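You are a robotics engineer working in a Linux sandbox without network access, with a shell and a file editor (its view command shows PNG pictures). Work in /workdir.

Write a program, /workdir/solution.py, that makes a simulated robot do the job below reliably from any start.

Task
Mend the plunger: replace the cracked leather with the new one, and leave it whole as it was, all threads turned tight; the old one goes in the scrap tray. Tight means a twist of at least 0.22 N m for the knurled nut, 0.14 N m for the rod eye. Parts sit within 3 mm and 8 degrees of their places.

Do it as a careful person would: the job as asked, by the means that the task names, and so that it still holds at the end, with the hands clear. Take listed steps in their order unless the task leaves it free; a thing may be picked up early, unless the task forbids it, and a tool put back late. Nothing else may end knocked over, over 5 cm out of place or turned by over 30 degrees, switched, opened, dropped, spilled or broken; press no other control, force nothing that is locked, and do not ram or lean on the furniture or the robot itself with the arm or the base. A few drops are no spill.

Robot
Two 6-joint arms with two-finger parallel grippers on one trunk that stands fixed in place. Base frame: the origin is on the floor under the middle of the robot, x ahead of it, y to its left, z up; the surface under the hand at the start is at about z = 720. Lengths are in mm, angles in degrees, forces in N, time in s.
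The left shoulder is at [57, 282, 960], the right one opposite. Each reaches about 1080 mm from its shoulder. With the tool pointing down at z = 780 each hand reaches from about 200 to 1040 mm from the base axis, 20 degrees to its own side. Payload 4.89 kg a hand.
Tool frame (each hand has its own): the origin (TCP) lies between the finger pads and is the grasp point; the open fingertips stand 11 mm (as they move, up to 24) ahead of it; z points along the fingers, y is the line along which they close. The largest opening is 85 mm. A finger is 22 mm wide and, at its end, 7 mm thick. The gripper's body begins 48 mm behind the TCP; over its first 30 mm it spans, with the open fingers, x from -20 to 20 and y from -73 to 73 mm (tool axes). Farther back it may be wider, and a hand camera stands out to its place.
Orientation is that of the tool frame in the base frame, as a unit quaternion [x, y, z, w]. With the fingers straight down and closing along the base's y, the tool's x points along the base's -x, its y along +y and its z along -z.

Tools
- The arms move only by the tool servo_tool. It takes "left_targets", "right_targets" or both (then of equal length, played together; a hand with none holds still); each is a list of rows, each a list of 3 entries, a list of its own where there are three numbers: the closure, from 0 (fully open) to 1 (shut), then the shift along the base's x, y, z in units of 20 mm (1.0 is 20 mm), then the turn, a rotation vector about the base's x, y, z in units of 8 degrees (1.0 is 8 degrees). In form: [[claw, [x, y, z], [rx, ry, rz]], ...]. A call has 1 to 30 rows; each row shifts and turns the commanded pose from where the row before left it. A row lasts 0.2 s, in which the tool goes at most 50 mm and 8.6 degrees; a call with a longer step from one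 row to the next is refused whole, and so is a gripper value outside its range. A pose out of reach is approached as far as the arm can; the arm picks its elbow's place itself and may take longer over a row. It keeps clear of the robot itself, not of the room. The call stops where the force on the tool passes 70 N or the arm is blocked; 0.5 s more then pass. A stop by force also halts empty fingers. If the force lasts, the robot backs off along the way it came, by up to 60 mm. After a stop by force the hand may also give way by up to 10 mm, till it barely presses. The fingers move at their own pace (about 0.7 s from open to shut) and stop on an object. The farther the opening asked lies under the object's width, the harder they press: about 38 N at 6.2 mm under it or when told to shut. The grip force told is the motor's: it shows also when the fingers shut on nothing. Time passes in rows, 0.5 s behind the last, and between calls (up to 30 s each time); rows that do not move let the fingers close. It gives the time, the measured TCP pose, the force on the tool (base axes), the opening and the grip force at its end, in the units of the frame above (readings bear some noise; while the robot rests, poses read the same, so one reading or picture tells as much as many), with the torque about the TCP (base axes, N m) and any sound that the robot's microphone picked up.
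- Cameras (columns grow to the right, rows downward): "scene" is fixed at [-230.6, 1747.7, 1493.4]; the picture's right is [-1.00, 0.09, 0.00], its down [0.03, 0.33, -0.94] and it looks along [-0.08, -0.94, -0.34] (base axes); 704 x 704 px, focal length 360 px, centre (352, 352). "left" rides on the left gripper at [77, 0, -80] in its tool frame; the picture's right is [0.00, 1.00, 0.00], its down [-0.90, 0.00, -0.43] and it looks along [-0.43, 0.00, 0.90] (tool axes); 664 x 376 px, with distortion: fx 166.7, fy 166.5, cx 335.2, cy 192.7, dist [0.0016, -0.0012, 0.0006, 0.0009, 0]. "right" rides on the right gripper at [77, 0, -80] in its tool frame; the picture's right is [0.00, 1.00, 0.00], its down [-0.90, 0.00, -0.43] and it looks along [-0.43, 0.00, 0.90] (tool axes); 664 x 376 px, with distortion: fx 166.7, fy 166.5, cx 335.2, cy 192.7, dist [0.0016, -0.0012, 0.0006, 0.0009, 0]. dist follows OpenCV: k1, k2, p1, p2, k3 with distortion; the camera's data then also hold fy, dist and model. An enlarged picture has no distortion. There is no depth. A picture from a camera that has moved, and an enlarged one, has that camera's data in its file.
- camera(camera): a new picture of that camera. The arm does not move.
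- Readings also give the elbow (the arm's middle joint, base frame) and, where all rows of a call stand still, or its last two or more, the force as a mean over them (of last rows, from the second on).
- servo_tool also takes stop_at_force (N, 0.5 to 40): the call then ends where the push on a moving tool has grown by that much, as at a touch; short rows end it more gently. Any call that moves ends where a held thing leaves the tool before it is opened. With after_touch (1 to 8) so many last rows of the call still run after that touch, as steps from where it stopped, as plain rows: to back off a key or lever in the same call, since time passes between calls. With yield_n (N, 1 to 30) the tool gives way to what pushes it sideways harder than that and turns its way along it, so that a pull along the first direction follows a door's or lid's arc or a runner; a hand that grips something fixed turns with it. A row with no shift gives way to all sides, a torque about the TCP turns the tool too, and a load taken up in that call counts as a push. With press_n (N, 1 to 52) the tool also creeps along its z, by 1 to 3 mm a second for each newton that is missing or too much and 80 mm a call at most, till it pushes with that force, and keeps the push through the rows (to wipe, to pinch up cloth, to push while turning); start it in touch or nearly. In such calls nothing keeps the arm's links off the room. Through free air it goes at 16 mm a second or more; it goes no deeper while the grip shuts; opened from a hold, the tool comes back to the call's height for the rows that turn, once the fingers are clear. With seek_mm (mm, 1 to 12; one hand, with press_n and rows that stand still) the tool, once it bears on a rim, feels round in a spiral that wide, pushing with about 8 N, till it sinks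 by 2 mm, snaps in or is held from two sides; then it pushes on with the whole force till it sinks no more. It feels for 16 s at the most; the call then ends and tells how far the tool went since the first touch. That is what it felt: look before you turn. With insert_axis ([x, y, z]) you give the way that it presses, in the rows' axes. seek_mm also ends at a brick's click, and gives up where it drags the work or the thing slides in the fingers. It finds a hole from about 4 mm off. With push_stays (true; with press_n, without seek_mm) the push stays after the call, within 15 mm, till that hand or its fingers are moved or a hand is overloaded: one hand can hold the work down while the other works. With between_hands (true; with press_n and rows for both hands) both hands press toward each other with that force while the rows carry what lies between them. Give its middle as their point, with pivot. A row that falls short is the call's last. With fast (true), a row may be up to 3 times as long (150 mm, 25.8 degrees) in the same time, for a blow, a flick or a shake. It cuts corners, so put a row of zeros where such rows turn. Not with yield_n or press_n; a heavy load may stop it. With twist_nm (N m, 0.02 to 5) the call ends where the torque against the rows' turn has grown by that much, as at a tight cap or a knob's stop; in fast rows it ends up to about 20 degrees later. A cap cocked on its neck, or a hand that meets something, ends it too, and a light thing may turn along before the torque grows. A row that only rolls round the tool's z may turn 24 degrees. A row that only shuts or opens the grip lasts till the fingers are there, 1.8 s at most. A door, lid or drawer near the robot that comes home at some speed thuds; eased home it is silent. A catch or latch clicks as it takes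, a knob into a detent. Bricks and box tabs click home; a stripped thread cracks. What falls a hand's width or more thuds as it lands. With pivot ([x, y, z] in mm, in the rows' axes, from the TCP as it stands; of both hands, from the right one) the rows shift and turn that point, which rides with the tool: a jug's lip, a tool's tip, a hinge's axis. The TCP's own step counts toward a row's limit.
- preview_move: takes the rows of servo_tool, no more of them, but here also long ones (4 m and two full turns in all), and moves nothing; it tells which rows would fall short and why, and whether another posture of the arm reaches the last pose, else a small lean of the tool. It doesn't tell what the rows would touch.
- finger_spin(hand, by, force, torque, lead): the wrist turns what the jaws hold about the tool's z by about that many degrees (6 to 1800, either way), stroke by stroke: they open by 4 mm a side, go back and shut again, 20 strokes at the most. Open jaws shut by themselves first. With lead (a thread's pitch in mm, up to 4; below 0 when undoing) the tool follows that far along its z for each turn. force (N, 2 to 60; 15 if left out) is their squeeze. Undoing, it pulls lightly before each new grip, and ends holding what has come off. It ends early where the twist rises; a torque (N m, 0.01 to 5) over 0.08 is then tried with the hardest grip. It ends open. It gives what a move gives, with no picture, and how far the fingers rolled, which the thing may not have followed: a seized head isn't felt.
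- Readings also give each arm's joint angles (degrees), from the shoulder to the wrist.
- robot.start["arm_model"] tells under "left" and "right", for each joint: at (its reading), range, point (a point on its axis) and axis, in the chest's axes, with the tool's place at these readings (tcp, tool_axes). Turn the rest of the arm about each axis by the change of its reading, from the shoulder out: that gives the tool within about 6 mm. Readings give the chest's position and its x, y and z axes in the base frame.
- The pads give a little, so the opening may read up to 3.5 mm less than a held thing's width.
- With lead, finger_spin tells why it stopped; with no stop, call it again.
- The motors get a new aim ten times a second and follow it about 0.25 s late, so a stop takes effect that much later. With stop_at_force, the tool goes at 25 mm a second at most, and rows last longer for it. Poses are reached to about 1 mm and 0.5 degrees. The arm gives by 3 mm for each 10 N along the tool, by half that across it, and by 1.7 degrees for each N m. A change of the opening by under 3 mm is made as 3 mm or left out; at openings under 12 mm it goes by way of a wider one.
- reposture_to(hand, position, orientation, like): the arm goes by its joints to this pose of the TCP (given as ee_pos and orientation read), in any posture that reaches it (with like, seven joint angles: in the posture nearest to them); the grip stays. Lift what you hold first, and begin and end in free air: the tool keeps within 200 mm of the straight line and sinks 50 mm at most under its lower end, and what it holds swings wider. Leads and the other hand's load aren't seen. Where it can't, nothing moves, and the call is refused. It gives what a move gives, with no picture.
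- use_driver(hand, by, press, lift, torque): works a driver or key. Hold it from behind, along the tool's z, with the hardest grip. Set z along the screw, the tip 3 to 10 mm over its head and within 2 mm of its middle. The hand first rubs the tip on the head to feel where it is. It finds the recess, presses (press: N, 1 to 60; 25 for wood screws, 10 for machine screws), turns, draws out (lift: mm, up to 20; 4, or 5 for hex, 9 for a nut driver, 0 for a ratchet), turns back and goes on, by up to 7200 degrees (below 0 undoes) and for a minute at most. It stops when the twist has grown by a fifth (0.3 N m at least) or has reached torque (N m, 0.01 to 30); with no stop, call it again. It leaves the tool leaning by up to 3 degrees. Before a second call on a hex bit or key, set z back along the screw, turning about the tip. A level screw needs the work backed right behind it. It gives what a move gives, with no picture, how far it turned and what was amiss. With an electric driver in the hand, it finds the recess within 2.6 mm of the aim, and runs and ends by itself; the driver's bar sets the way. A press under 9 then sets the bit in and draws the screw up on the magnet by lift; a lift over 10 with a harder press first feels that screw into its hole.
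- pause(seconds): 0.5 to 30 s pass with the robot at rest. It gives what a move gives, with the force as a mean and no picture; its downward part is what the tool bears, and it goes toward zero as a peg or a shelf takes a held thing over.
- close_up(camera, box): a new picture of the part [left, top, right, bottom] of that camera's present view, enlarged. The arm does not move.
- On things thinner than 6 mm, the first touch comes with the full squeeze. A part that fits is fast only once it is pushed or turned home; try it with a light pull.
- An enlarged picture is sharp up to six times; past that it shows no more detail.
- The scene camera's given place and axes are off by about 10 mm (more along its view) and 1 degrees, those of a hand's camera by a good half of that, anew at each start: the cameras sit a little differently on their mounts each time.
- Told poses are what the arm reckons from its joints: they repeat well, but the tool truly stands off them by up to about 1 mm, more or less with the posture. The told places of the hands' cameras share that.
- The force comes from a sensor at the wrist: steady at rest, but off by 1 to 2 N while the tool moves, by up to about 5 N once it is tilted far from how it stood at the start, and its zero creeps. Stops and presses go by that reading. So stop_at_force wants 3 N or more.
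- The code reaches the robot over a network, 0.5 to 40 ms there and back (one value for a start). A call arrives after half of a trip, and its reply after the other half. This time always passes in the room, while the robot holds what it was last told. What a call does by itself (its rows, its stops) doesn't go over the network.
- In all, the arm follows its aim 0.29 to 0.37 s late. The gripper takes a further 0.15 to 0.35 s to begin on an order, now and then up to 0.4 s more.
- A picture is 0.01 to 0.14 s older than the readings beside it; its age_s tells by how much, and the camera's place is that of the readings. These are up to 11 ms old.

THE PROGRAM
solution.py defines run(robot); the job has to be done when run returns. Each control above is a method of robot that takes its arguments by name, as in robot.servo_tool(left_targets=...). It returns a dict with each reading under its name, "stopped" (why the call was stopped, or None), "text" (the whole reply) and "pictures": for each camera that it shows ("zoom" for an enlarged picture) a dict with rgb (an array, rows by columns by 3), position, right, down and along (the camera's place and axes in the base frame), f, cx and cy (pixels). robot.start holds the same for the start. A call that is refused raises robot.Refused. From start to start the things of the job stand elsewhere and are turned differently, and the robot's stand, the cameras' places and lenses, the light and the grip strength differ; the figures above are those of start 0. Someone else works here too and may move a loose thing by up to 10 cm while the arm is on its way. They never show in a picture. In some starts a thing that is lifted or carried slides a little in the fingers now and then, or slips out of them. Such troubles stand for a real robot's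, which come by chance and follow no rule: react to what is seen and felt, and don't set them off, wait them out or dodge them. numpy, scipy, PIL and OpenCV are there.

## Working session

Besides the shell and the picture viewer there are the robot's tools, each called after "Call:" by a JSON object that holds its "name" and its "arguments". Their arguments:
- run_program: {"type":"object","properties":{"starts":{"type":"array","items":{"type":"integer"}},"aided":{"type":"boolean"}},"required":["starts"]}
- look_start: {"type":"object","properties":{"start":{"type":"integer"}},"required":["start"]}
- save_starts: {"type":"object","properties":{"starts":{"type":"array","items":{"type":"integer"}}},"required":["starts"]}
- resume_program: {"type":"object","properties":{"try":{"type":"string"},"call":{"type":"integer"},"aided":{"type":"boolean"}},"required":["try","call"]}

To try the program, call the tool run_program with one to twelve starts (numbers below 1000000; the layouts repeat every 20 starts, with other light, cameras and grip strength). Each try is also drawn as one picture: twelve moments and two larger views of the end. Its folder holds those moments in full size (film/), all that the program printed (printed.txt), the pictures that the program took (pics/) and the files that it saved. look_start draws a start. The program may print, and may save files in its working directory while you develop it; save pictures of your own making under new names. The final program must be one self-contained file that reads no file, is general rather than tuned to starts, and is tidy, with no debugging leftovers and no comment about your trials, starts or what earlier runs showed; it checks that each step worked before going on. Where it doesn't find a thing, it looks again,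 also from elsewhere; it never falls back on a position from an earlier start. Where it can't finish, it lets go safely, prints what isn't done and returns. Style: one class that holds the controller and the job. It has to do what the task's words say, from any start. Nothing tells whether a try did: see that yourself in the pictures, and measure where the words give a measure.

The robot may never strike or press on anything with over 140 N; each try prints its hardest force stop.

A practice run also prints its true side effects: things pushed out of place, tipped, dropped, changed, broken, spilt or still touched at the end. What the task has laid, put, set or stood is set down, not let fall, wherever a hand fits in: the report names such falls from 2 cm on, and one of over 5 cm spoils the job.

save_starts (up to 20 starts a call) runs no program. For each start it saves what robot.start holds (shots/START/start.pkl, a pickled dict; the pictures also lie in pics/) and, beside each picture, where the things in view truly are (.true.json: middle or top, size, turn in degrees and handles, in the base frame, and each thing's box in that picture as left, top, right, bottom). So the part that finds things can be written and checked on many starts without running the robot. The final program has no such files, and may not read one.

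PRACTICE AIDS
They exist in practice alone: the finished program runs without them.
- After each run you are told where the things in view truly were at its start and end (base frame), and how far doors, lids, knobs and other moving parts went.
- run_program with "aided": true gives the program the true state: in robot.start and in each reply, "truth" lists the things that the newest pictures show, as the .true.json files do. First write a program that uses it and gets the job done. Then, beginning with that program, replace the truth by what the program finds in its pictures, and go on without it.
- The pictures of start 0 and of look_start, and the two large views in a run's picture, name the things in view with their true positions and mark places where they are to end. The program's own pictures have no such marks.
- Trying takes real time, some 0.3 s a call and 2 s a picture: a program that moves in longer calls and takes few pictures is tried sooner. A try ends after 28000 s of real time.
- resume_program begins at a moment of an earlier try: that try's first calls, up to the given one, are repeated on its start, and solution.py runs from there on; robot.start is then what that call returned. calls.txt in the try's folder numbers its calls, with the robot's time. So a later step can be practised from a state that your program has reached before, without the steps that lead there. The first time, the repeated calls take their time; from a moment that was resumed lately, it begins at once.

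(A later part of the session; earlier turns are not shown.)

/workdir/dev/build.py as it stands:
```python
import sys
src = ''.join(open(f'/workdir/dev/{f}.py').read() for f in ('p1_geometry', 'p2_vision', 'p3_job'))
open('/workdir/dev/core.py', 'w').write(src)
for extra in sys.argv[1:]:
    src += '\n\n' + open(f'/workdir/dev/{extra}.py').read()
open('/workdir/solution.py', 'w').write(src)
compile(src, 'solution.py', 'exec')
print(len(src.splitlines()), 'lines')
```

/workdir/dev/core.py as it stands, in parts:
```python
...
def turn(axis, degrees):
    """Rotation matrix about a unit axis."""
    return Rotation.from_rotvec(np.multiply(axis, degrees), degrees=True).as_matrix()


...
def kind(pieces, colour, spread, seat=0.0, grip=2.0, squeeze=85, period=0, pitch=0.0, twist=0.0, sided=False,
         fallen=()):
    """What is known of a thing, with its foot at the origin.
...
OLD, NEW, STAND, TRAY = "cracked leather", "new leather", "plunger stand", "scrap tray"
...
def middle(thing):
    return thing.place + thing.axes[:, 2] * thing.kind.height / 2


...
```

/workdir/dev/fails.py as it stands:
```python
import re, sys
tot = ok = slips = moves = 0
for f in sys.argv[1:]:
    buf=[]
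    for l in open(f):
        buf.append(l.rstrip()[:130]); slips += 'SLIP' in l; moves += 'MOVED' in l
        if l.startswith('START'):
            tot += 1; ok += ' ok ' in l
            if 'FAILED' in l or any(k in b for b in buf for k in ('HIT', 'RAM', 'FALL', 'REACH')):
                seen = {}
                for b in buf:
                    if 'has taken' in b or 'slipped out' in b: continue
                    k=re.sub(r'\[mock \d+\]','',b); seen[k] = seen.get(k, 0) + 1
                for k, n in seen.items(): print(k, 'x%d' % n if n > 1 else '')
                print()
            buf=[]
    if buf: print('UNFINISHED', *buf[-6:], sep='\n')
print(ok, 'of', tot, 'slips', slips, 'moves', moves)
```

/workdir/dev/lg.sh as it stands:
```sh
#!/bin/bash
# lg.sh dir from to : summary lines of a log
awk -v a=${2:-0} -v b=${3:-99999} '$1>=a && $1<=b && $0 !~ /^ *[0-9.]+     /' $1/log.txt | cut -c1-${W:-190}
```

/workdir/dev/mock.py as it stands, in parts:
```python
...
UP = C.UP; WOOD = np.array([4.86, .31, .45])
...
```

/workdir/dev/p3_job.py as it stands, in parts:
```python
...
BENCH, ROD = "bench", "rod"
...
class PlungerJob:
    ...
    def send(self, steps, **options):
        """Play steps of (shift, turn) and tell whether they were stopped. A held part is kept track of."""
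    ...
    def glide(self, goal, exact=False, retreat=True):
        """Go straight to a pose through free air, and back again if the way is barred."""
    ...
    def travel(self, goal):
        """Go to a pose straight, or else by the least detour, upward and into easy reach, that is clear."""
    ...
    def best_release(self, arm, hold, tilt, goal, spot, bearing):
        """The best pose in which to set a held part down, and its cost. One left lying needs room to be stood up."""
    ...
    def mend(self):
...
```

```bash
cd /workdir; cat > dev/bases.py <<'E'
class Bases(Drops):
    """Practice only: low parts are left on the stand's base, close to the rod, to exercise the recovery."""
    pick = None
    def put(self, goal, tilt):
        if self.pick is None:
            self.pick = np.random.default_rng(int(self.robot.start["pictures"]["right"]["rgb"].astype(int).sum())); self.more = 2; self.had = set(); self.left = 2
        name = self.hold.name
        if self.more and self.hold.kind.height < 21 and (name, goal) not in self.had and self.pick.random() < 0.35:
            self.had.add((name, goal)); stand = self.things[STAND]
            for _ in range(8):
                out = turn(UP, self.pick.uniform(0, 360))[:, 0]; r = self.hold.kind.size
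                spot = stand.place + (r + 38) * out + UP * 28
                cost, pose = self.best_release(self.arm, self.hold, tilt, BENCH, spot, self.pose()[3])
                if cost < 2:
                    self.more -= 1; keep, self.left = self.left, 0
                    self.travel(pose + [0, 0, 140, 0, 0]); self.glide(pose); self.left = keep
                    self.send([[*(-4.5 * out), 0, 0, 0]] * 4, stop_at_force=4)
                    log("DROP ON BASE", name, _f(middle(self.things[name])))
                    self.arm.claw = float(np.clip(1 - (self.hold.width + 14) / 85, 0, 1)); self.send([np.zeros(6)])
        self.had.add((name, goal))
        return super().put(goal, tilt)
def run(robot):
    job = Bases(robot)
    try: job.mend()
    except Exception: _tb.print_exc(file=_sys.stdout)
    log("END")
E
export OMP_NUM_THREADS=1
(SLIP=0.2 MOVE=0.15 LEAN=0.3 python3 dev/mock.py 400 401 403 > /tmp/a.txt 2>&1 & SLIP=0.2 MOVE=0.15 LEAN=0.3 python3 dev/mock.py 407 414 418 > /tmp/b.txt 2>&1; wait); python3 dev/fails.py /tmp/a.txt /tmp/b.txt; python3 dev/build.py hooks askew drops bases
```

```text
    SLIP rod eye to [587.  52. 731.] slant 102 
    SLIP valve weight to [764. -10. 737.] slant 51 LEANING 
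    MOVED valve weight [792. -51. 732.] 
Trying again: the valve weight is not where it was seen. 
Giving up: the valve weight is nowhere to be seen. Not done: valve weight to the bench; valve disc to the bench; knurled nut to th 
START 403 FAILED t 232 calls 106 pics 148 ring 0 real 69 

    MOVED rod eye [507.  50. 720.] 
    SLIP valve weight to [536. -21. 729.] slant 0 
    SLIP follower ring to [770.  53. 747.] slant 53 LEANING 
    SLIP follower ring to [705.  85. 767.] slant 90 
    SLIP follower ring to [676. 110. 747.] slant 56 LEANING 
    SLIP knurled nut to [632.  47. 738.] slant 59 LEANING 
Giving up: no hand can get at the knurled nut. Not done: knurled nut to the rod; valve disc to the rod; valve weight to the rod; r 
    MOVED valve disc [526. 194. 720.] 
START 418 FAILED t 531 calls 256 pics 119 ring -90 real 120 

4 of 6 slips 21 moves 6
1597 lines
```

Call:
{"name": "run_program", "arguments": {"starts": [9520,9621,9723,9824,9928,9131,9234,9336,9438,9549], "aided": true}}

```text
start 9520: the program ran to its end; ended at 1028 s after 567 calls; force stops 1, the hardest at 70 N; side effects: none; picture: runs/032_start9520/film.png
truly, at the start (base frame, mm): new leather middle [678.0, -242.0, 740.0], turned -108.0 degrees; follower ring middle [650.0, -20.0, 794.0], turned -90.0 degrees; valve disc middle [650.0, -20.0, 829.0], turned -90.0 degrees; valve weight middle [650.0, -20.0, 844.0], turned -90.0 degrees; rod eye middle [650.0, -20.0, 887.0], turned -90.0 degrees; cracked leather middle [650.0, -20.0, 785.0], turned -90.0 degrees; scrap tin top [738.0, 315.0, 724.0], turned -81.0 degrees; leather board middle [678.0, -242.0, 725.0], turned -108.0 degrees; plunger stand middle [650.0, -20.0, 797.0], turned -90.0 degrees;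 pump leaflet middle [905.0, -330.0, 853.0], turned -93.0 degrees
truly, at the end (base frame, mm): new leather middle [650.0, -20.0, 785.0], turned -107.0 degrees; follower ring middle [650.0, -19.0, 794.0], turned -106.0 degrees; valve disc middle [650.0, -19.0, 829.0], turned -90.0 degrees; valve weight middle [650.0, -19.0, 844.0], turned -90.0 degrees; knurled nut middle [650.0, -20.0, 816.0], turned -1.0 degrees; rod eye middle [650.0, -20.0, 887.0], turned 88.0 degrees; cracked leather middle [738.0, 319.0, 734.0], turned -103.0 degrees; scrap tin top [738.0, 315.0, 724.0], turned -81.0 degrees
truly, parts that move: cream market box left lid wing turns from 90 (shut) to 0 (open) degrees: 0 at the start, 0 to 0 on the way, 0 at the end; cream market box lid turns from 90 (shut) to 0 (open) degrees: 0 at the start, 0 to 0 on the way, 0 at the end; cream market box lid flap turns from 90 (shut) to 0 (open) degrees: 0 at the start, 0 to 0 on the way, 0 at the end
Trying again: the right hand did not get where it was sent.
Trying again: the cracked leather slipped out of the fingers.
The knurled nut has taken a twist of 0.53 N m.
The rod eye has taken a twist of 0.73 N m.
The rod eye has taken a twist of 0.39 N m.
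The plunger is mended, and the old leather lies in the scrap tray.

start 9621: the program ran to its end; ended at 1112 s after 624 calls; force stops 0; side effects: none; picture: runs/032_start9621/film.png
truly, at the start (base frame, mm): new leather middle [756.0, -300.0, 740.0], turned -105.0 degrees; follower ring middle [700.0, -70.0, 794.0], turned -90.0 degrees; valve disc middle [700.0, -70.0, 829.0], turned -90.0 degrees; valve weight middle [700.0, -70.0, 844.0], turned -90.0 degrees; knurled nut middle [700.0, -70.0, 816.0], turned -90.0 degrees; rod eye middle [700.0, -70.0, 887.0], turned -90.0 degrees; cracked leather middle [700.0, -70.0, 785.0], turned -90.0 degrees; scrap tin top [795.0, 274.0, 724.0], turned -111.0 degrees; leather board middle [756.0, -300.0, 725.0], turned -105.0 degrees; plunger stand middle [700.0, -70.0, 797.0], turned -90.0 degrees
truly, at the end (base frame, mm): new leather middle [700.0, -70.0, 785.0], turned -128.0 degrees; follower ring middle [701.0, -70.0, 794.0], turned -105.0 degrees; valve disc middle [701.0, -70.0, 829.0], turned 15.0 degrees; valve weight middle [699.0, -70.0, 844.0], turned -90.0 degrees; knurled nut middle [700.0, -70.0, 816.0], turned 98.0 degrees; rod eye middle [700.0, -70.0, 887.0], turned 88.0 degrees; cracked leather middle [797.0, 274.0, 734.0], turned -60.0 degrees; scrap tin top [795.0, 274.0, 724.0], turned -111.0 degrees
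truly, parts that move: cream market box lid flap turns from 90 (shut) to 0 (open) degrees: 0 at the start, 0 to 0 on the way, 0 at the end
Trying again: the valve disc slipped out of the fingers.
Trying again: the knurled nut slipped out of the fingers.
Trying again: the knurled nut slipped out of the fingers.
Trying again: the new leather slipped out of the fingers.
Trying again: the new leather slipped out of the fingers.
The knurled nut has taken a twist of 0.55 N m.
The rod eye has taken a twist of 0.72 N m.
The rod eye has taken a twist of 0.39 N m.
The plunger is mended, and the old leather lies in the scrap tray.

start 9723: the program ran to its end; ended at 1103 s after 595 calls; force stops 0; side effects: plunger old leather was dropped, not set down; picture: runs/032_start9723/film.png
truly, at the start (base frame, mm): new leather middle [712.0, 278.0, 740.0], turned 85.0 degrees; follower ring middle [750.0, 70.0, 794.0], turned 90.0 degrees; valve disc middle [750.0, 70.0, 829.0], turned 90.0 degrees; valve weight middle [750.0, 70.0, 844.0], turned 90.0 degrees; rod eye middle [750.0, 70.0, 887.0], turned 90.0 degrees; cracked leather middle [750.0, 70.0, 785.0], turned 90.0 degrees; scrap tin top [658.0, -307.0, 724.0], turned 70.0 degrees; pump leaflet middle [503.0, 374.0, 853.0], turned 89.0 degrees
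truly, at the end (base frame, mm): 
Trying again: the valve weight slipped out of the fingers.
Trying again: the valve disc slipped out of the fingers.
Trying again: the valve disc slipped out of the fingers.
Trying again: the cracked leather slipped out of the fingers.
The knurled nut has taken a twist of 0.47 N m.
The rod eye has taken a twist of 0.48 N m.
The rod eye has taken a twist of 0.44 N m.
The plunger is mended, and the old leather lies in the scrap tray.

start 9824: the program ran to its end; ended at 1074 s after 582 calls; force stops 0; side effects: none; picture: runs/032_start9824/film.png
truly, at the start (base frame, mm): new leather middle [733.0, -229.0, 740.0], turned -96.0 degrees; follower ring middle [700.0, -20.0, 794.0], turned -90.0 degrees; valve disc middle [700.0, -20.0, 829.0], turned -90.0 degrees; valve weight middle [700.0, -20.0, 844.0], turned -90.0 degrees; rod eye middle [700.0, -20.0, 887.0], turned -90.0 degrees; cracked leather middle [700.0, -20.0, 785.0], turned -90.0 degrees; scrap tin top [791.0, 328.0, 724.0], turned -86.0 degrees
truly, at the end (base frame, mm): new leather middle [701.0, -21.0, 785.0], turned -99.0 degrees; follower ring middle [701.0, -21.0, 794.0], turned -107.0 degrees; valve disc middle [701.0, -21.0, 829.0], turned -90.0 degrees; valve weight middle [700.0, -20.0, 844.0], turned -69.0 degrees; knurled nut middle [700.0, -20.0, 816.0], turned 67.0 degrees; rod eye middle [700.0, -20.0, 887.0], turned 88.0 degrees; cracked leather middle [790.0, 329.0, 734.0], turned -71.0 degrees; scrap tin top [791.0, 328.0, 724.0], turned -86.0 degrees
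truly, parts that move: cream market box left lid wing turns from 90 (shut) to 0 (open) degrees: 0 at the start, 0 to 0 on the way, 0 at the end; cream market box lid turns from 90 (shut) to 0 (open) degrees: 0 at the start, 0 to 0 on the way, 0 at the end; cream market box lid flap turns from 90 (shut) to 0 (open) degrees: 0 at the start, 0 to 0 on the way, 0 at the end
Trying again: the follower ring slipped out of the fingers.
The knurled nut has taken a twist of 0.64 N m.
Trying again: the valve weight slipped out of the fingers.
The rod eye has taken a twist of 0.83 N m.
The rod eye has taken a twist of 0.60 N m.
The plunger is mended, and the old leather lies in the scrap tray.

start 9928: the program ran to its end; ended at 904 s after 513 calls; force stops 0; side effects: none; picture: runs/032_start9928/film.png
truly, at the start (base frame, mm): new leather middle [727.0, -262.0, 740.0], turned -65.0 degrees; follower ring middle [700.0, -70.0, 794.0], turned -90.0 degrees; valve disc middle [700.0, -70.0, 829.0], turned -90.0 degrees; valve weight middle [700.0, -70.0, 844.0], turned -90.0 degrees; rod eye middle [700.0, -70.0, 887.0], turned -90.0 degrees; cracked leather middle [700.0, -70.0, 785.0], turned -90.0 degrees; scrap tin top [730.0, 280.0, 724.0], turned -101.0 degrees
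truly, at the end (base frame, mm): new leather middle [700.0, -70.0, 785.0], turned -67.0 degrees; follower ring middle [701.0, -70.0, 794.0], turned -97.0 degrees; valve disc middle [701.0, -70.0, 829.0], turned -90.0 degrees; valve weight middle [700.0, -70.0, 844.0], turned 60.0 degrees; rod eye middle [700.0, -70.0, 887.0], turned -92.0 degrees; cracked leather middle [730.0, 278.0, 734.0], turned -75.0 degrees; scrap tin top [730.0, 280.0, 724.0], turned -101.0 degrees
truly, parts that move: cream market box lid flap turns from 90 (shut) to 0 (open) degrees: 0 at the start, 0 to 0 on the way, 0 at the end
Trying again: the rod eye slipped out of the fingers.
Trying again: the valve weight slipped out of the fingers.
Trying again: the valve weight slipped out of the fingers.
Trying again: the cracked leather slipped out of the fingers.
The knurled nut has taken a twist of 0.58 N m.
The rod eye has taken a twist of 0.75 N m.
The plunger is mended, and the old leather lies in the scrap tray.

start 9131: the program ran to its end; ended at 842 s after 478 calls; force stops 0; side effects: none; picture: runs/032_start9131/film.png
truly, at the start (base frame, mm): new leather middle [672.0, -253.0, 740.0], turned -100.0 degrees; follower ring middle [650.0, -70.0, 794.0], turned -90.0 degrees; valve disc middle [650.0, -70.0, 829.0], turned -90.0 degrees; valve weight middle [650.0, -70.0, 844.0], turned -90.0 degrees; rod eye middle [650.0, -70.0, 887.0], turned -90.0 degrees; cracked leather middle [650.0, -70.0, 785.0], turned -90.0 degrees; scrap tin top [681.0, 242.0, 724.0], turned -100.0 degrees; scrap tray middle [681.0, 242.0, 732.0], turned -100.0 degrees
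truly, at the end (base frame, mm): new leather middle [650.0, -71.0, 785.0], turned -103.0 degrees; follower ring middle [650.0, -71.0, 794.0], turned -96.0 degrees; valve disc middle [650.0, -71.0, 829.0], turned 142.0 degrees; valve weight middle [650.0, -70.0, 844.0], turned -90.0 degrees; rod eye middle [650.0, -70.0, 887.0], turned -93.0 degrees; cracked leather middle [680.0, 241.0, 734.0], turned -89.0 degrees; scrap tin top [681.0, 242.0, 724.0], turned -100.0 degrees
truly, parts that move: cream market box left lid wing turns from 90 (shut) to 0 (open) degrees: 0 at the start, 0 to 0 on the way, 0 at the end; cream market box lid turns from 90 (shut) to 0 (open) degrees: 0 at the start, 0 to 0 on the way, 0 at the end; cream market box lid flap turns from 90 (shut) to 0 (open) degrees: 0 at the start, 0 to 0 on the way, 0 at the end
Trying again: the valve disc slipped out of the fingers.
Trying again: the knurled nut slipped out of the fingers.
Trying again: the knurled nut slipped out of the fingers.
The knurled nut has taken a twist of 0.58 N m.
The rod eye has taken a twist of 0.70 N m.
The plunger is mended, and the old leather lies in the scrap tray.

start 9234: the program ran to its end; ended at 935 s after 518 calls; force stops 1, the hardest at 70 N; side effects: none; picture: runs/032_start9234/film.png
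truly, at the start (base frame, mm): new leather middle [665.0, 286.0, 740.0], turned 81.0 degrees; follower ring middle [750.0, 70.0, 794.0], turned 90.0 degrees; valve disc middle [750.0, 70.0, 829.0], turned 90.0 degrees; valve weight middle [750.0, 70.0, 844.0], turned 90.0 degrees; rod eye middle [750.0, 70.0, 887.0], turned 90.0 degrees; cracked leather middle [750.0, 70.0, 785.0], turned 90.0 degrees; scrap tin top [670.0, -252.0, 724.0], turned 68.0 degrees; pump leaflet middle [490.0, 390.0, 853.0], turned 90.0 degrees
truly, at the end (base frame, mm): new leather middle [751.0, 70.0, 785.0], turned 78.0 degrees; follower ring middle [751.0, 70.0, 794.0], turned 95.0 degrees; valve disc middle [751.0, 69.0, 829.0], turned 97.0 degrees; valve weight middle [751.0, 69.0, 844.0], turned -7.0 degrees; knurled nut middle [750.0, 70.0, 816.0], turned -148.0 degrees; rod eye middle [750.0, 70.0, 887.0], turned 89.0 degrees; cracked leather middle [664.0, -247.0, 734.0], turned 77.0 degrees; scrap tin top [670.0, -252.0, 724.0], turned 68.0 degrees; pump leaflet middle [490.0, 390.0, 853.0], turned 90.0 degrees
Trying again: the right hand did not get where it was sent.
Trying again: the knurled nut slipped out of the fingers.
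The knurled nut has taken a twist of 0.53 N m.
Trying again: the valve weight slipped out of the fingers.
The rod eye has taken a twist of 0.49 N m.
The plunger is mended, and the old leather lies in the scrap tray.

start 9336: the program ran to its end; ended at 609 s after 361 calls; force stops 0; side effects: plunger follower on the floor; picture: runs/032_start9336/film.png
truly, at the start (base frame, mm): new leather middle [679.0, -265.0, 740.0], turned -118.0 degrees; follower ring middle [650.0, -70.0, 794.0], turned -90.0 degrees; valve disc middle [650.0, -70.0, 829.0], turned -90.0 degrees; valve weight middle [650.0, -70.0, 844.0], turned -90.0 degrees; knurled nut middle [650.0, -70.0, 816.0], turned -90.0 degrees; rod eye middle [650.0, -70.0, 887.0], turned -90.0 degrees; cracked leather middle [650.0, -70.0, 785.0], turned -90.0 degrees; scrap tin top [718.0, 269.0, 724.0], turned -113.0 degrees; scrap tray middle [718.0, 269.0, 732.0], turned -113.0 degrees
truly, at the end (base frame, mm): new leather middle [679.0, -265.0, 740.0], turned -118.0 degrees; valve disc middle [509.0, 29.0, 726.0], turned 16.0 degrees; valve weight middle [510.0, -170.0, 729.0], turned -89.0 degrees; knurled nut middle [410.0, -89.0, 727.0], turned -79.0 degrees; rod eye middle [512.0, -122.0, 745.0], turned -180.0 degrees; cracked leather middle [650.0, -70.0, 785.0], turned -90.0 degrees; scrap tin top [718.0, 269.0, 724.0], turned -113.0 degrees
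Trying again: the valve disc slipped out of the fingers.
Trying again: the knurled nut slipped out of the fingers.
Trying again: the follower ring slipped out of the fingers.
Giving up: the follower ring is nowhere to be seen. Not done: follower ring to the bench; cracked leather to the scrap tray; new leather to the rod; follower ring to the rod; knurled nut to the rod; valve disc to the rod; valve weight to the rod; rod eye to the rod; cracked leather to the scrap tray

start 9438: the program ran to its end; ended at 847 s after 482 calls; force stops 1, the hardest at 70 N; side effects: none; picture: runs/032_start9438/film.png
truly, at the start (base frame, mm): new leather middle [722.0, -160.0, 740.0], turned -100.0 degrees; follower ring middle [700.0, 30.0, 794.0], turned -90.0 degrees; valve disc middle [700.0, 30.0, 829.0], turned -90.0 degrees; valve weight middle [700.0, 30.0, 844.0], turned -90.0 degrees; rod eye middle [700.0, 30.0, 887.0], turned -90.0 degrees; cracked leather middle [700.0, 30.0, 785.0], turned -90.0 degrees; scrap tin top [749.0, 363.0, 724.0], turned -100.0 degrees
truly, at the end (base frame, mm): new leather middle [701.0, 31.0, 785.0], turned -104.0 degrees; follower ring middle [700.0, 31.0, 794.0], turned -91.0 degrees; valve disc middle [701.0, 30.0, 829.0], turned -143.0 degrees; valve weight middle [701.0, 31.0, 844.0], turned -150.0 degrees; knurled nut middle [700.0, 30.0, 816.0], turned 51.0 degrees; rod eye middle [700.0, 30.0, 887.0], turned -91.0 degrees; cracked leather middle [759.0, 375.0, 734.0], turned -74.0 degrees; scrap tin top [749.0, 363.0, 724.0], turned -100.0 degrees
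truly, parts that move: cream market box left lid wing turns from 90 (shut) to 0 (open) degrees: 0 at the start, 0 to 0 on the way, 0 at the end; cream market box lid turns from 90 (shut) to 0 (open) degrees: 0 at the start, 0 to 0 on the way, 0 at the end; cream market box lid flap turns from 90 (shut) to 0 (open) degrees: 0 at the start, 0 to 0 on the way, 0 at the end
Trying again: the right hand did not get where it was sent.
Trying again: the valve disc slipped out of the fingers.
The knurled nut has taken a twist of 0.61 N m.
Trying again: the fingers missed the valve disc.
The rod eye has taken a twist of 0.55 N m.
The plunger is mended, and the old leather lies in the scrap tray.

start 9549: the program ran to its end; ended at 826 s after 448 calls; force stops 1, the hardest at 70 N; side effects: none; picture: runs/032_start9549/film.png
truly, at the start (base frame, mm): new leather middle [685.0, -351.0, 740.0], turned -111.0 degrees; follower ring middle [650.0, -120.0, 794.0], turned -90.0 degrees; valve disc middle [650.0, -120.0, 829.0], turned -90.0 degrees; valve weight middle [650.0, -120.0, 844.0], turned -90.0 degrees; rod eye middle [650.0, -120.0, 887.0], turned -90.0 degrees; cracked leather middle [650.0, -120.0, 785.0], turned -90.0 degrees; scrap tin top [745.0, 237.0, 724.0], turned -97.0 degrees; plunger stand middle [650.0, -120.0, 797.0], turned -90.0 degrees; leather board middle [685.0, -351.0, 725.0], turned -111.0 degrees
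truly, at the end (base frame, mm): new leather middle [650.0, -120.0, 785.0], turned -110.0 degrees; follower ring middle [650.0, -120.0, 794.0], turned -88.0 degrees; valve disc middle [650.0, -120.0, 829.0], turned -75.0 degrees; valve weight middle [650.0, -120.0, 844.0], turned -105.0 degrees; rod eye middle [650.0, -120.0, 887.0], turned -90.0 degrees; cracked leather middle [745.0, 238.0, 734.0], turned -90.0 degrees; scrap tin top [745.0, 237.0, 724.0], turned -97.0 degrees
Trying again: the right hand did not get where it was sent.
Trying again: the valve disc slipped out of the fingers.
The knurled nut has taken a twist of 0.57 N m.
The rod eye has taken a twist of 0.64 N m.
The plunger is mended, and the old leather lies in the scrap tray.
```

```bash
cd /workdir; python3 dev/build.py; cat dev/t32.py dev/t34.py
```

```text
1444 lines
# planner on leaning parts, all round the stand
import sys, time; sys.path.insert(0, 'dev')
import mock; from mock import *
seed = int(sys.argv[1]); r = Fake(seed % 20, seed); j = C.PlungerJob(r); j.survey()
os.environ['LEAN'] = '1'; r.note = lambda *a: None
order = [C.EYE, C.WEIGHT, C.DISC, C.NUT, C.FOLLOWER, C.OLD]
saved = dict(j.things); true = dict(r.th)
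for k, name in enumerate(order):
    bad = []; t0 = time.time(); costs = []
    for n in order[:k + 1]: j.things.pop(n, None)
    for i in range(int(sys.argv[2])):
        t = C.body(name, r.S + [80, 80, 200]); r.th = {C.STAND: true[C.STAND], C.TRAY: true[C.TRAY], name: t}; r.drop(t, True)
        if name in C.PLAIN_RINGS: assert C.slant(t.axes) < 90
        j.things[name] = t
        p = j.plan(name, C.BENCH)
        if not p: bad.append((np.round(C.middle(t) - r.S).tolist(), round(C.slant(t.axes)), round(abs(t.axes[2, 0]), 1)))
        else: costs.append(round(p.cost, 1))
    j.things.pop(name)
    print(name, len(bad), bad, costs, 'cpu %.0f' % (time.time() - t0), flush=True)
import sys, time; sys.path.insert(0, 'dev')
import mock; from mock import *
os.environ['LEAN'] = '0.5'
class J(C.PlungerJob):
    def best_guess(s, guesses, reach, earlier=()):
        g = super().best_guess(guesses, reach, earlier)
        if g:
            t = s.robot.th[g.name]; p = C.surface(g); o = s.others(g.name)
            a, b = C.in_sight(g.view, p, [g, *o]).mean(), C.in_sight(g.view, p, [g]).mean()
            print('VIS', 'true' if np.linalg.norm(C.middle(g) - C.middle(t)) < 10 else 'phantom', g.name.replace(' ', '_'), 'rod' if s.around_rod(g) else 'off', '%.2f %.2f %.2f' % (g.score, a, b), flush=True)
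        return g
for n in map(int, sys.argv[1:]):
    r = Fake(n % 20, n, 0.25, 0); J(r).mend(); print('START', n, r.verdict())
```

```bash
cd /workdir; cmp dev/core.py solution.py && echo "clean build in place"; for s in 9520 9234 9438 9549; do echo == $s; n=$(grep -n "did not get where" runs/032_start$s/log.txt | head -1 | cut -d: -f1); sed -n "$((n-5)),$((n+2))p" runs/032_start$s/log.txt | cut -c1-250; done
```

```text
clean build in place
== 9520
 294.2     glide>glide r 2 [0.0, 0.0, 30.0, 0.2, 0.0, -0.0] -> [650.6, -19.1, 939.1, 191.4, -0.0] F [-0.3, -0.7, -1.2] M [0.12, -0.06, 0.02] op 34.4 36.7 H err [0.7, 0.8, 0.4] slant 0.4/0 yaw 75.0 
 296.7     glide>glide r 9 [28.1, -48.6, -0.2, 0.1, -0.3, -71.4] -> [678.7, -67.9, 938.9, 120.3, 0.6] F [0.1, -0.4, -1.4] M [0.09, 0.01, 0.0] op 34.4 36.6 H err [-0.1, -0.1, 0.2] slant 0.4/0 yaw 4.0 
 297.6     glide>glide r 1 [0.0, 0.2, -26.1, 0.1, 0.3, -0.3] -> [679.0, -67.6, 912.8, 119.7, 0.6] F [0.0, -0.2, -0.6] M [0.05, -0.01, 0.01] op 34.4 37.1 H err [0.2, -0.8, 0.1] slant 0.4/0 yaw 4.0 
 299.5     glide>glide r 6 [-0.3, -0.1, -140.0, 0.1, 0.3, 0.3] -> [679.3, -66.2, 790.0, 120.5, -0.7] F [-0.9, -1.7, 2.1] M [0.31, 0.05, 0.11] op 34.4 36.9 H err [0.2, -1.1, 0.3] slant 1.0/1 yaw 4.0 stopped in row 6 (right hand): the force on the tool
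 301.2     glide>glide r 5 [-0.3, -1.4, 122.8, -1.1, -0.6, -0.8] -> [678.5, -67.5, 912.9, 119.6, 0.7] F [0.4, -0.4, -1.4] M [0.07, 0.06, 0.0] op 34.4 36.7 H err [0.6, -0.8, 0.2] slant 0.4/0 yaw 4.0 
 301.2 TROUBLE the right hand did not get where it was sent []
 301.2 DEST knurled nut bench [410.5, -59.0, 720.0]
 305.4     glide>glide r 11 [-268.1, 8.7, -102.1, 0.4, 0.1, 0.4] -> [409.8, -59.2, 810.9, 120.1, 0.3] F [0.0, -0.2, -1.0] M [0.03, 0.01, -0.01] op 34.4 36.8 H err [-0.1, -0.3, 0.2] slant 0.1/0 yaw 4.0 
== 9234
 231.3 TRUTH MOVED valve weight [750.0, 70.0, 844.0] -> [750.0, 69.0, 893.0] tilt 0
 231.3     lift>rise r 10 [0.0, 0.0, 49.0, 0.0, 0.0, 0.0] -> [751.3, 69.5, 908.8, -0.5, -0.1] F [0.9, 0.2, -1.8] M [-0.03, 0.13, -0.01] op 32.0 42.9 H err [0.8, 0.5, -0.0] slant 0.0/0 yaw 90.0 
 235.7     glide>glide r 14 [18.9, 52.3, 4.0, -0.0, 0.0, -104.5] -> [770.7, 122.0, 912.0, -105.1, -0.3] F [0.5, -0.4, -0.7] M [0.06, 0.08, 0.0] op 31.6 42.6 H err [-0.2, -0.5, 0.2] slant 0.3/0 yaw -9.0 
 237.5     glide>glide r 5 [-0.5, -0.2, -139.2, 0.1, -0.2, 0.1] -> [769.9, 120.7, 790.1, -105.5, -0.4] F [0.2, 0.7, 0.4] M [-0.11, 0.07, -0.02] op 31.6 42.7 H err [0.1, -0.9, 0.3] slant 0.4/1 yaw -9.0 stopped in row 5 (right hand): the force on the t
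 239.2     glide>glide r 5 [0.8, 1.3, 121.9, 0.2, 0.3, 0.4] -> [770.6, 122.6, 912.1, -105.0, -0.4] F [0.5, -0.1, -1.7] M [0.01, 0.1, -0.02] op 31.6 42.6 H err [-0.3, 0.1, 0.3] slant 0.4/1 yaw -9.0 
 239.2 TROUBLE the right hand did not get where it was sent []
 239.2 DEST valve weight bench [610.8, -30.0, 720.0]
 241.6     glide>glide r 1 [0.0, 0.0, 18.7, -0.0, -0.2, 0.0] -> [770.9, 122.5, 930.7, -105.0, -0.3] F [0.5, 0.2, -1.4] M [-0.03, 0.1, 0.0] op 31.6 42.7 H err [-0.0, -1.0, -0.1] slant 0.3/0 yaw -9.0 
== 9438
 160.9     glide>glide r 2 [0.0, 0.0, 30.0, 0.2, -0.0, 0.0] -> [700.4, 29.7, 939.1, -0.2, 0.3] F [-0.3, -0.2, -1.8] M [0.02, -0.05, -0.03] op 32.0 38.9 H err [0.5, -0.2, -0.3] slant 0.5/0 yaw -90.0 
 163.2     glide>glide r 8 [-28.4, 49.0, 0.4, -0.2, 0.0, -59.8] -> [671.3, 78.6, 939.9, -60.0, 0.5] F [-0.3, -0.6, -0.9] M [0.08, -0.04, -0.02] op 32.0 38.8 H err [0.3, -0.5, 0.5] slant 0.1/0 yaw -150.0 
 164.1     glide>glide r 1 [0.7, 0.1, -26.4, -0.0, -0.2, 0.0] -> [672.3, 78.9, 913.2, -59.9, 0.3] F [-0.2, -0.3, -0.9] M [0.03, -0.04, -0.01] op 32.0 38.4 H err [0.4, -0.2, -0.2] slant 0.3/0 yaw -150.0 
 165.9     glide>glide r 5 [-0.3, -0.2, -139.7, -0.0, 0.1, -0.1] -> [672.5, 79.9, 789.2, -60.0, 0.0] F [-1.5, 1.0, -0.7] M [-0.05, -0.16, -0.04] op 32.0 39.0 H err [-0.3, -0.2, -0.2] slant 0.6/1 yaw -150.0 stopped in row 5 (right hand): the force on 
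 167.6     glide>glide r 5 [-0.2, -1.0, 124.0, 0.1, 0.4, 0.1] -> [672.6, 78.4, 913.9, -60.0, 0.1] F [-0.6, -0.6, -1.6] M [0.1, -0.09, -0.04] op 32.0 39.0 H err [0.6, -0.8, -0.5] slant 0.2/0 yaw -150.0 
 167.6 TROUBLE the right hand did not get where it was sent []
 167.6 DEST valve weight bench [560.5, -69.5, 720.0]
 171.2     glide>glide r 8 [-112.2, -147.8, -102.4, 0.3, -0.1, 0.0] -> [560.4, -69.3, 811.6, -59.9, 0.4] F [-0.3, -0.3, -1.2] M [0.06, -0.02, -0.01] op 32.0 38.8 H err [0.4, -0.3, 0.2] slant 0.3/0 yaw -150.0 
== 9549
 158.9 TRUTH MOVED valve weight [650.0, -120.0, 844.0] -> [650.0, -120.0, 893.0] tilt 0
 158.9     lift>rise r 10 [0.0, 0.0, 49.0, 0.0, 0.0, 0.0] -> [649.4, -120.3, 908.7, -0.6, -0.3] F [0.5, 0.6, -1.9] M [-0.08, 0.06, -0.02] op 32.1 44.2 H err [-0.1, -0.3, 0.6] slant 0.0/0 yaw -90.0 
 161.0     glide>glide r 3 [-53.7, 16.0, 3.4, -0.0, 0.0, -14.4] -> [595.5, -104.6, 911.3, -14.7, -0.0] F [0.3, -0.1, -1.6] M [0.03, 0.05, 0.0] op 32.1 43.2 H err [-0.1, 0.3, 0.2] slant 0.3/0 yaw -104.0 
 162.8     glide>glide r 5 [0.2, 0.3, -139.2, 0.0, -0.3, -0.3] -> [596.9, -104.1, 789.0, -15.2, -0.9] F [-0.3, 1.3, -0.9] M [-0.14, -0.04, 0.0] op 32.1 43.7 H err [-0.5, -0.2, -0.1] slant 0.6/1 yaw -105.0 stopped in row 5 (right hand): the force on t
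 164.5     glide>glide r 5 [-1.4, -0.5, 122.3, 0.0, 0.9, 0.5] -> [594.4, -104.9, 911.5, -14.7, 0.3] F [0.3, 0.4, -1.8] M [-0.05, 0.05, -0.01] op 32.1 43.9 H err [-0.3, -0.0, 0.4] slant 0.7/1 yaw -104.0 
 164.5 TROUBLE the right hand did not get where it was sent []
 164.5 DEST valve weight bench [509.9, -220.0, 720.0]
 168.0     glide>glide r 7 [-85.0, -115.0, -101.4, -0.0, -0.7, -0.3] -> [510.0, -220.1, 810.4, -14.7, -0.3] F [0.2, 1.0, -1.1] M [-0.14, 0.04, -0.01] op 32.1 44.0 H err [0.4, -0.3, 0.3] slant 0.2/0 yaw -104.0 
```

```bash
cd /workdir; echo == 9723; W=170 dev/lg.sh runs/032_start9723 0 9999 | grep -A9 -E "DROP.*cracked"; echo == 9336;  W=170 dev/lg.sh runs/032_start9336 0 9999 | grep -A6 -E "DROP.*follower"; echo; grep -h "DROP ON BASE" runs/032_*/log.txt | wc -l; grep -H -A3 "lift>send\|take>lift" runs/032_*/log.txt | grep -E "take>lift" | cut -c10-230
```

```text
== 9723
 436.1 DROP cracked leather [671.4, -248.3, 915.7]
 437.4 TROUBLE the cracked leather slipped out of the fingers [('cracked leather', [635.0, -291.0, 734.0], 180)]
 438.3   guess scrap tray #60 n 1 score [0.64] colour 0.96 err [0.0, 2.5, 0.5] slant 0.0/0 OK cpu 0.1
 440.5   guess cracked leather #61 n 107 score [0.65, 0.5, 0.49] colour 0.82 err [0.9, -0.8, 0.0] slant 180.0/180 OK cpu 5.5
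 440.5   guess cracked leather #62 n 107 score [0.19, 0.17, 0.17] colour 0.21 err [-26.5, 227.0, 13.6] slant 60.0/180 REJECTED cpu 3.2
 440.5   guess cracked leather #63 n 107 score [0.46, 0.37, 0.35] colour 0.40 err [56.3, -62.6, 8.7] slant 45.9/180 REJECTED cpu 4.0
 440.5   guess cracked leather #64 n 107 score [0.41, 0.29, 0.27] colour 0.52 err [74.2, 0.8, 13.0] slant 133.9/180 REJECTED cpu 3.7
 460.3   guess cracked leather #65 n 108 score [0.65, 0.65, 0.52] colour 0.77 err [0.8, -1.0, 0.0] slant 180.0/180 OK cpu 8.3
 460.3   guess new leather not in view
 472.3   guess new leather #66 n 2 score [0.73, 0.58] colour 0.70 err [0.7, 0.6, 0.0] slant 0.0/0 OK cpu 0.1
== 9336
 401.4 DROP follower ring [625.6, 24.5, 920.7]
 402.7 TROUBLE the follower ring slipped out of the fingers [('follower ring', [725.0, 113.0, 743.0], 90)]
 403.5 TRUTH MOVED follower ring [725.0, 113.0, 743.0] -> [900.0, 176.0, 743.0] tilt 90
 405.4 TRUTH MOVED follower ring [900.0, 176.0, 743.0] -> [1186.0, 680.0, 78.0] tilt 141
 405.4 TRUTH MOVED follower ring [1186.0, 680.0, 78.0] -> [1192.0, 702.0, 41.0] tilt 116
 405.4 TRUTH MOVED follower ring [1192.0, 702.0, 41.0] -> [1194.0, 792.0, 25.0] tilt 89
 405.4   guess follower ring #51 n 54 score [0.1, 0.09, 0.09] colour 0.19 err [-491.0, -778.2, 718.0] slant 90.0/89 REJECTED cpu 1.6

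13
start9520/log.txt: 397.5     take>lift r 2 [-7.6, -4.2, 3.0, 0.0, 0.0, 0.0] -> [594.3, -52.9, 770.4, 59.9, -35.0] F [-0.0, 0.2, -0.2] M [-0.01, 0.0, -0.04] op 53.6 14.3 H err [-0.1, 0.7, 0.4] slant 0.0/1 yaw -89.0 
start9928/log.txt: 492.7     take>lift r 2 [-0.6, -8.4, 3.0, 0.0, 0.0, 0.0] -> [696.8, -132.1, 769.9, 89.8, -17.2] F [0.1, -0.5, -0.9] M [0.08, 0.02, -0.01] op 52.1 14.0 H err [-0.1, 0.5, -0.6] slant 0.0/0 yaw -45.0 
```

```bash
cd /workdir; cmp dev/core.py solution.py && echo same; wc -l dev/p*.py solution.py; ls runs | tail -5
```

```text
same
   304 dev/p1_geometry.py
   222 dev/p2_vision.py
   918 dev/p3_job.py
  1444 solution.py
  2888 total
032_start9549
032_start9621
032_start9723
032_start9824
032_start9928
```

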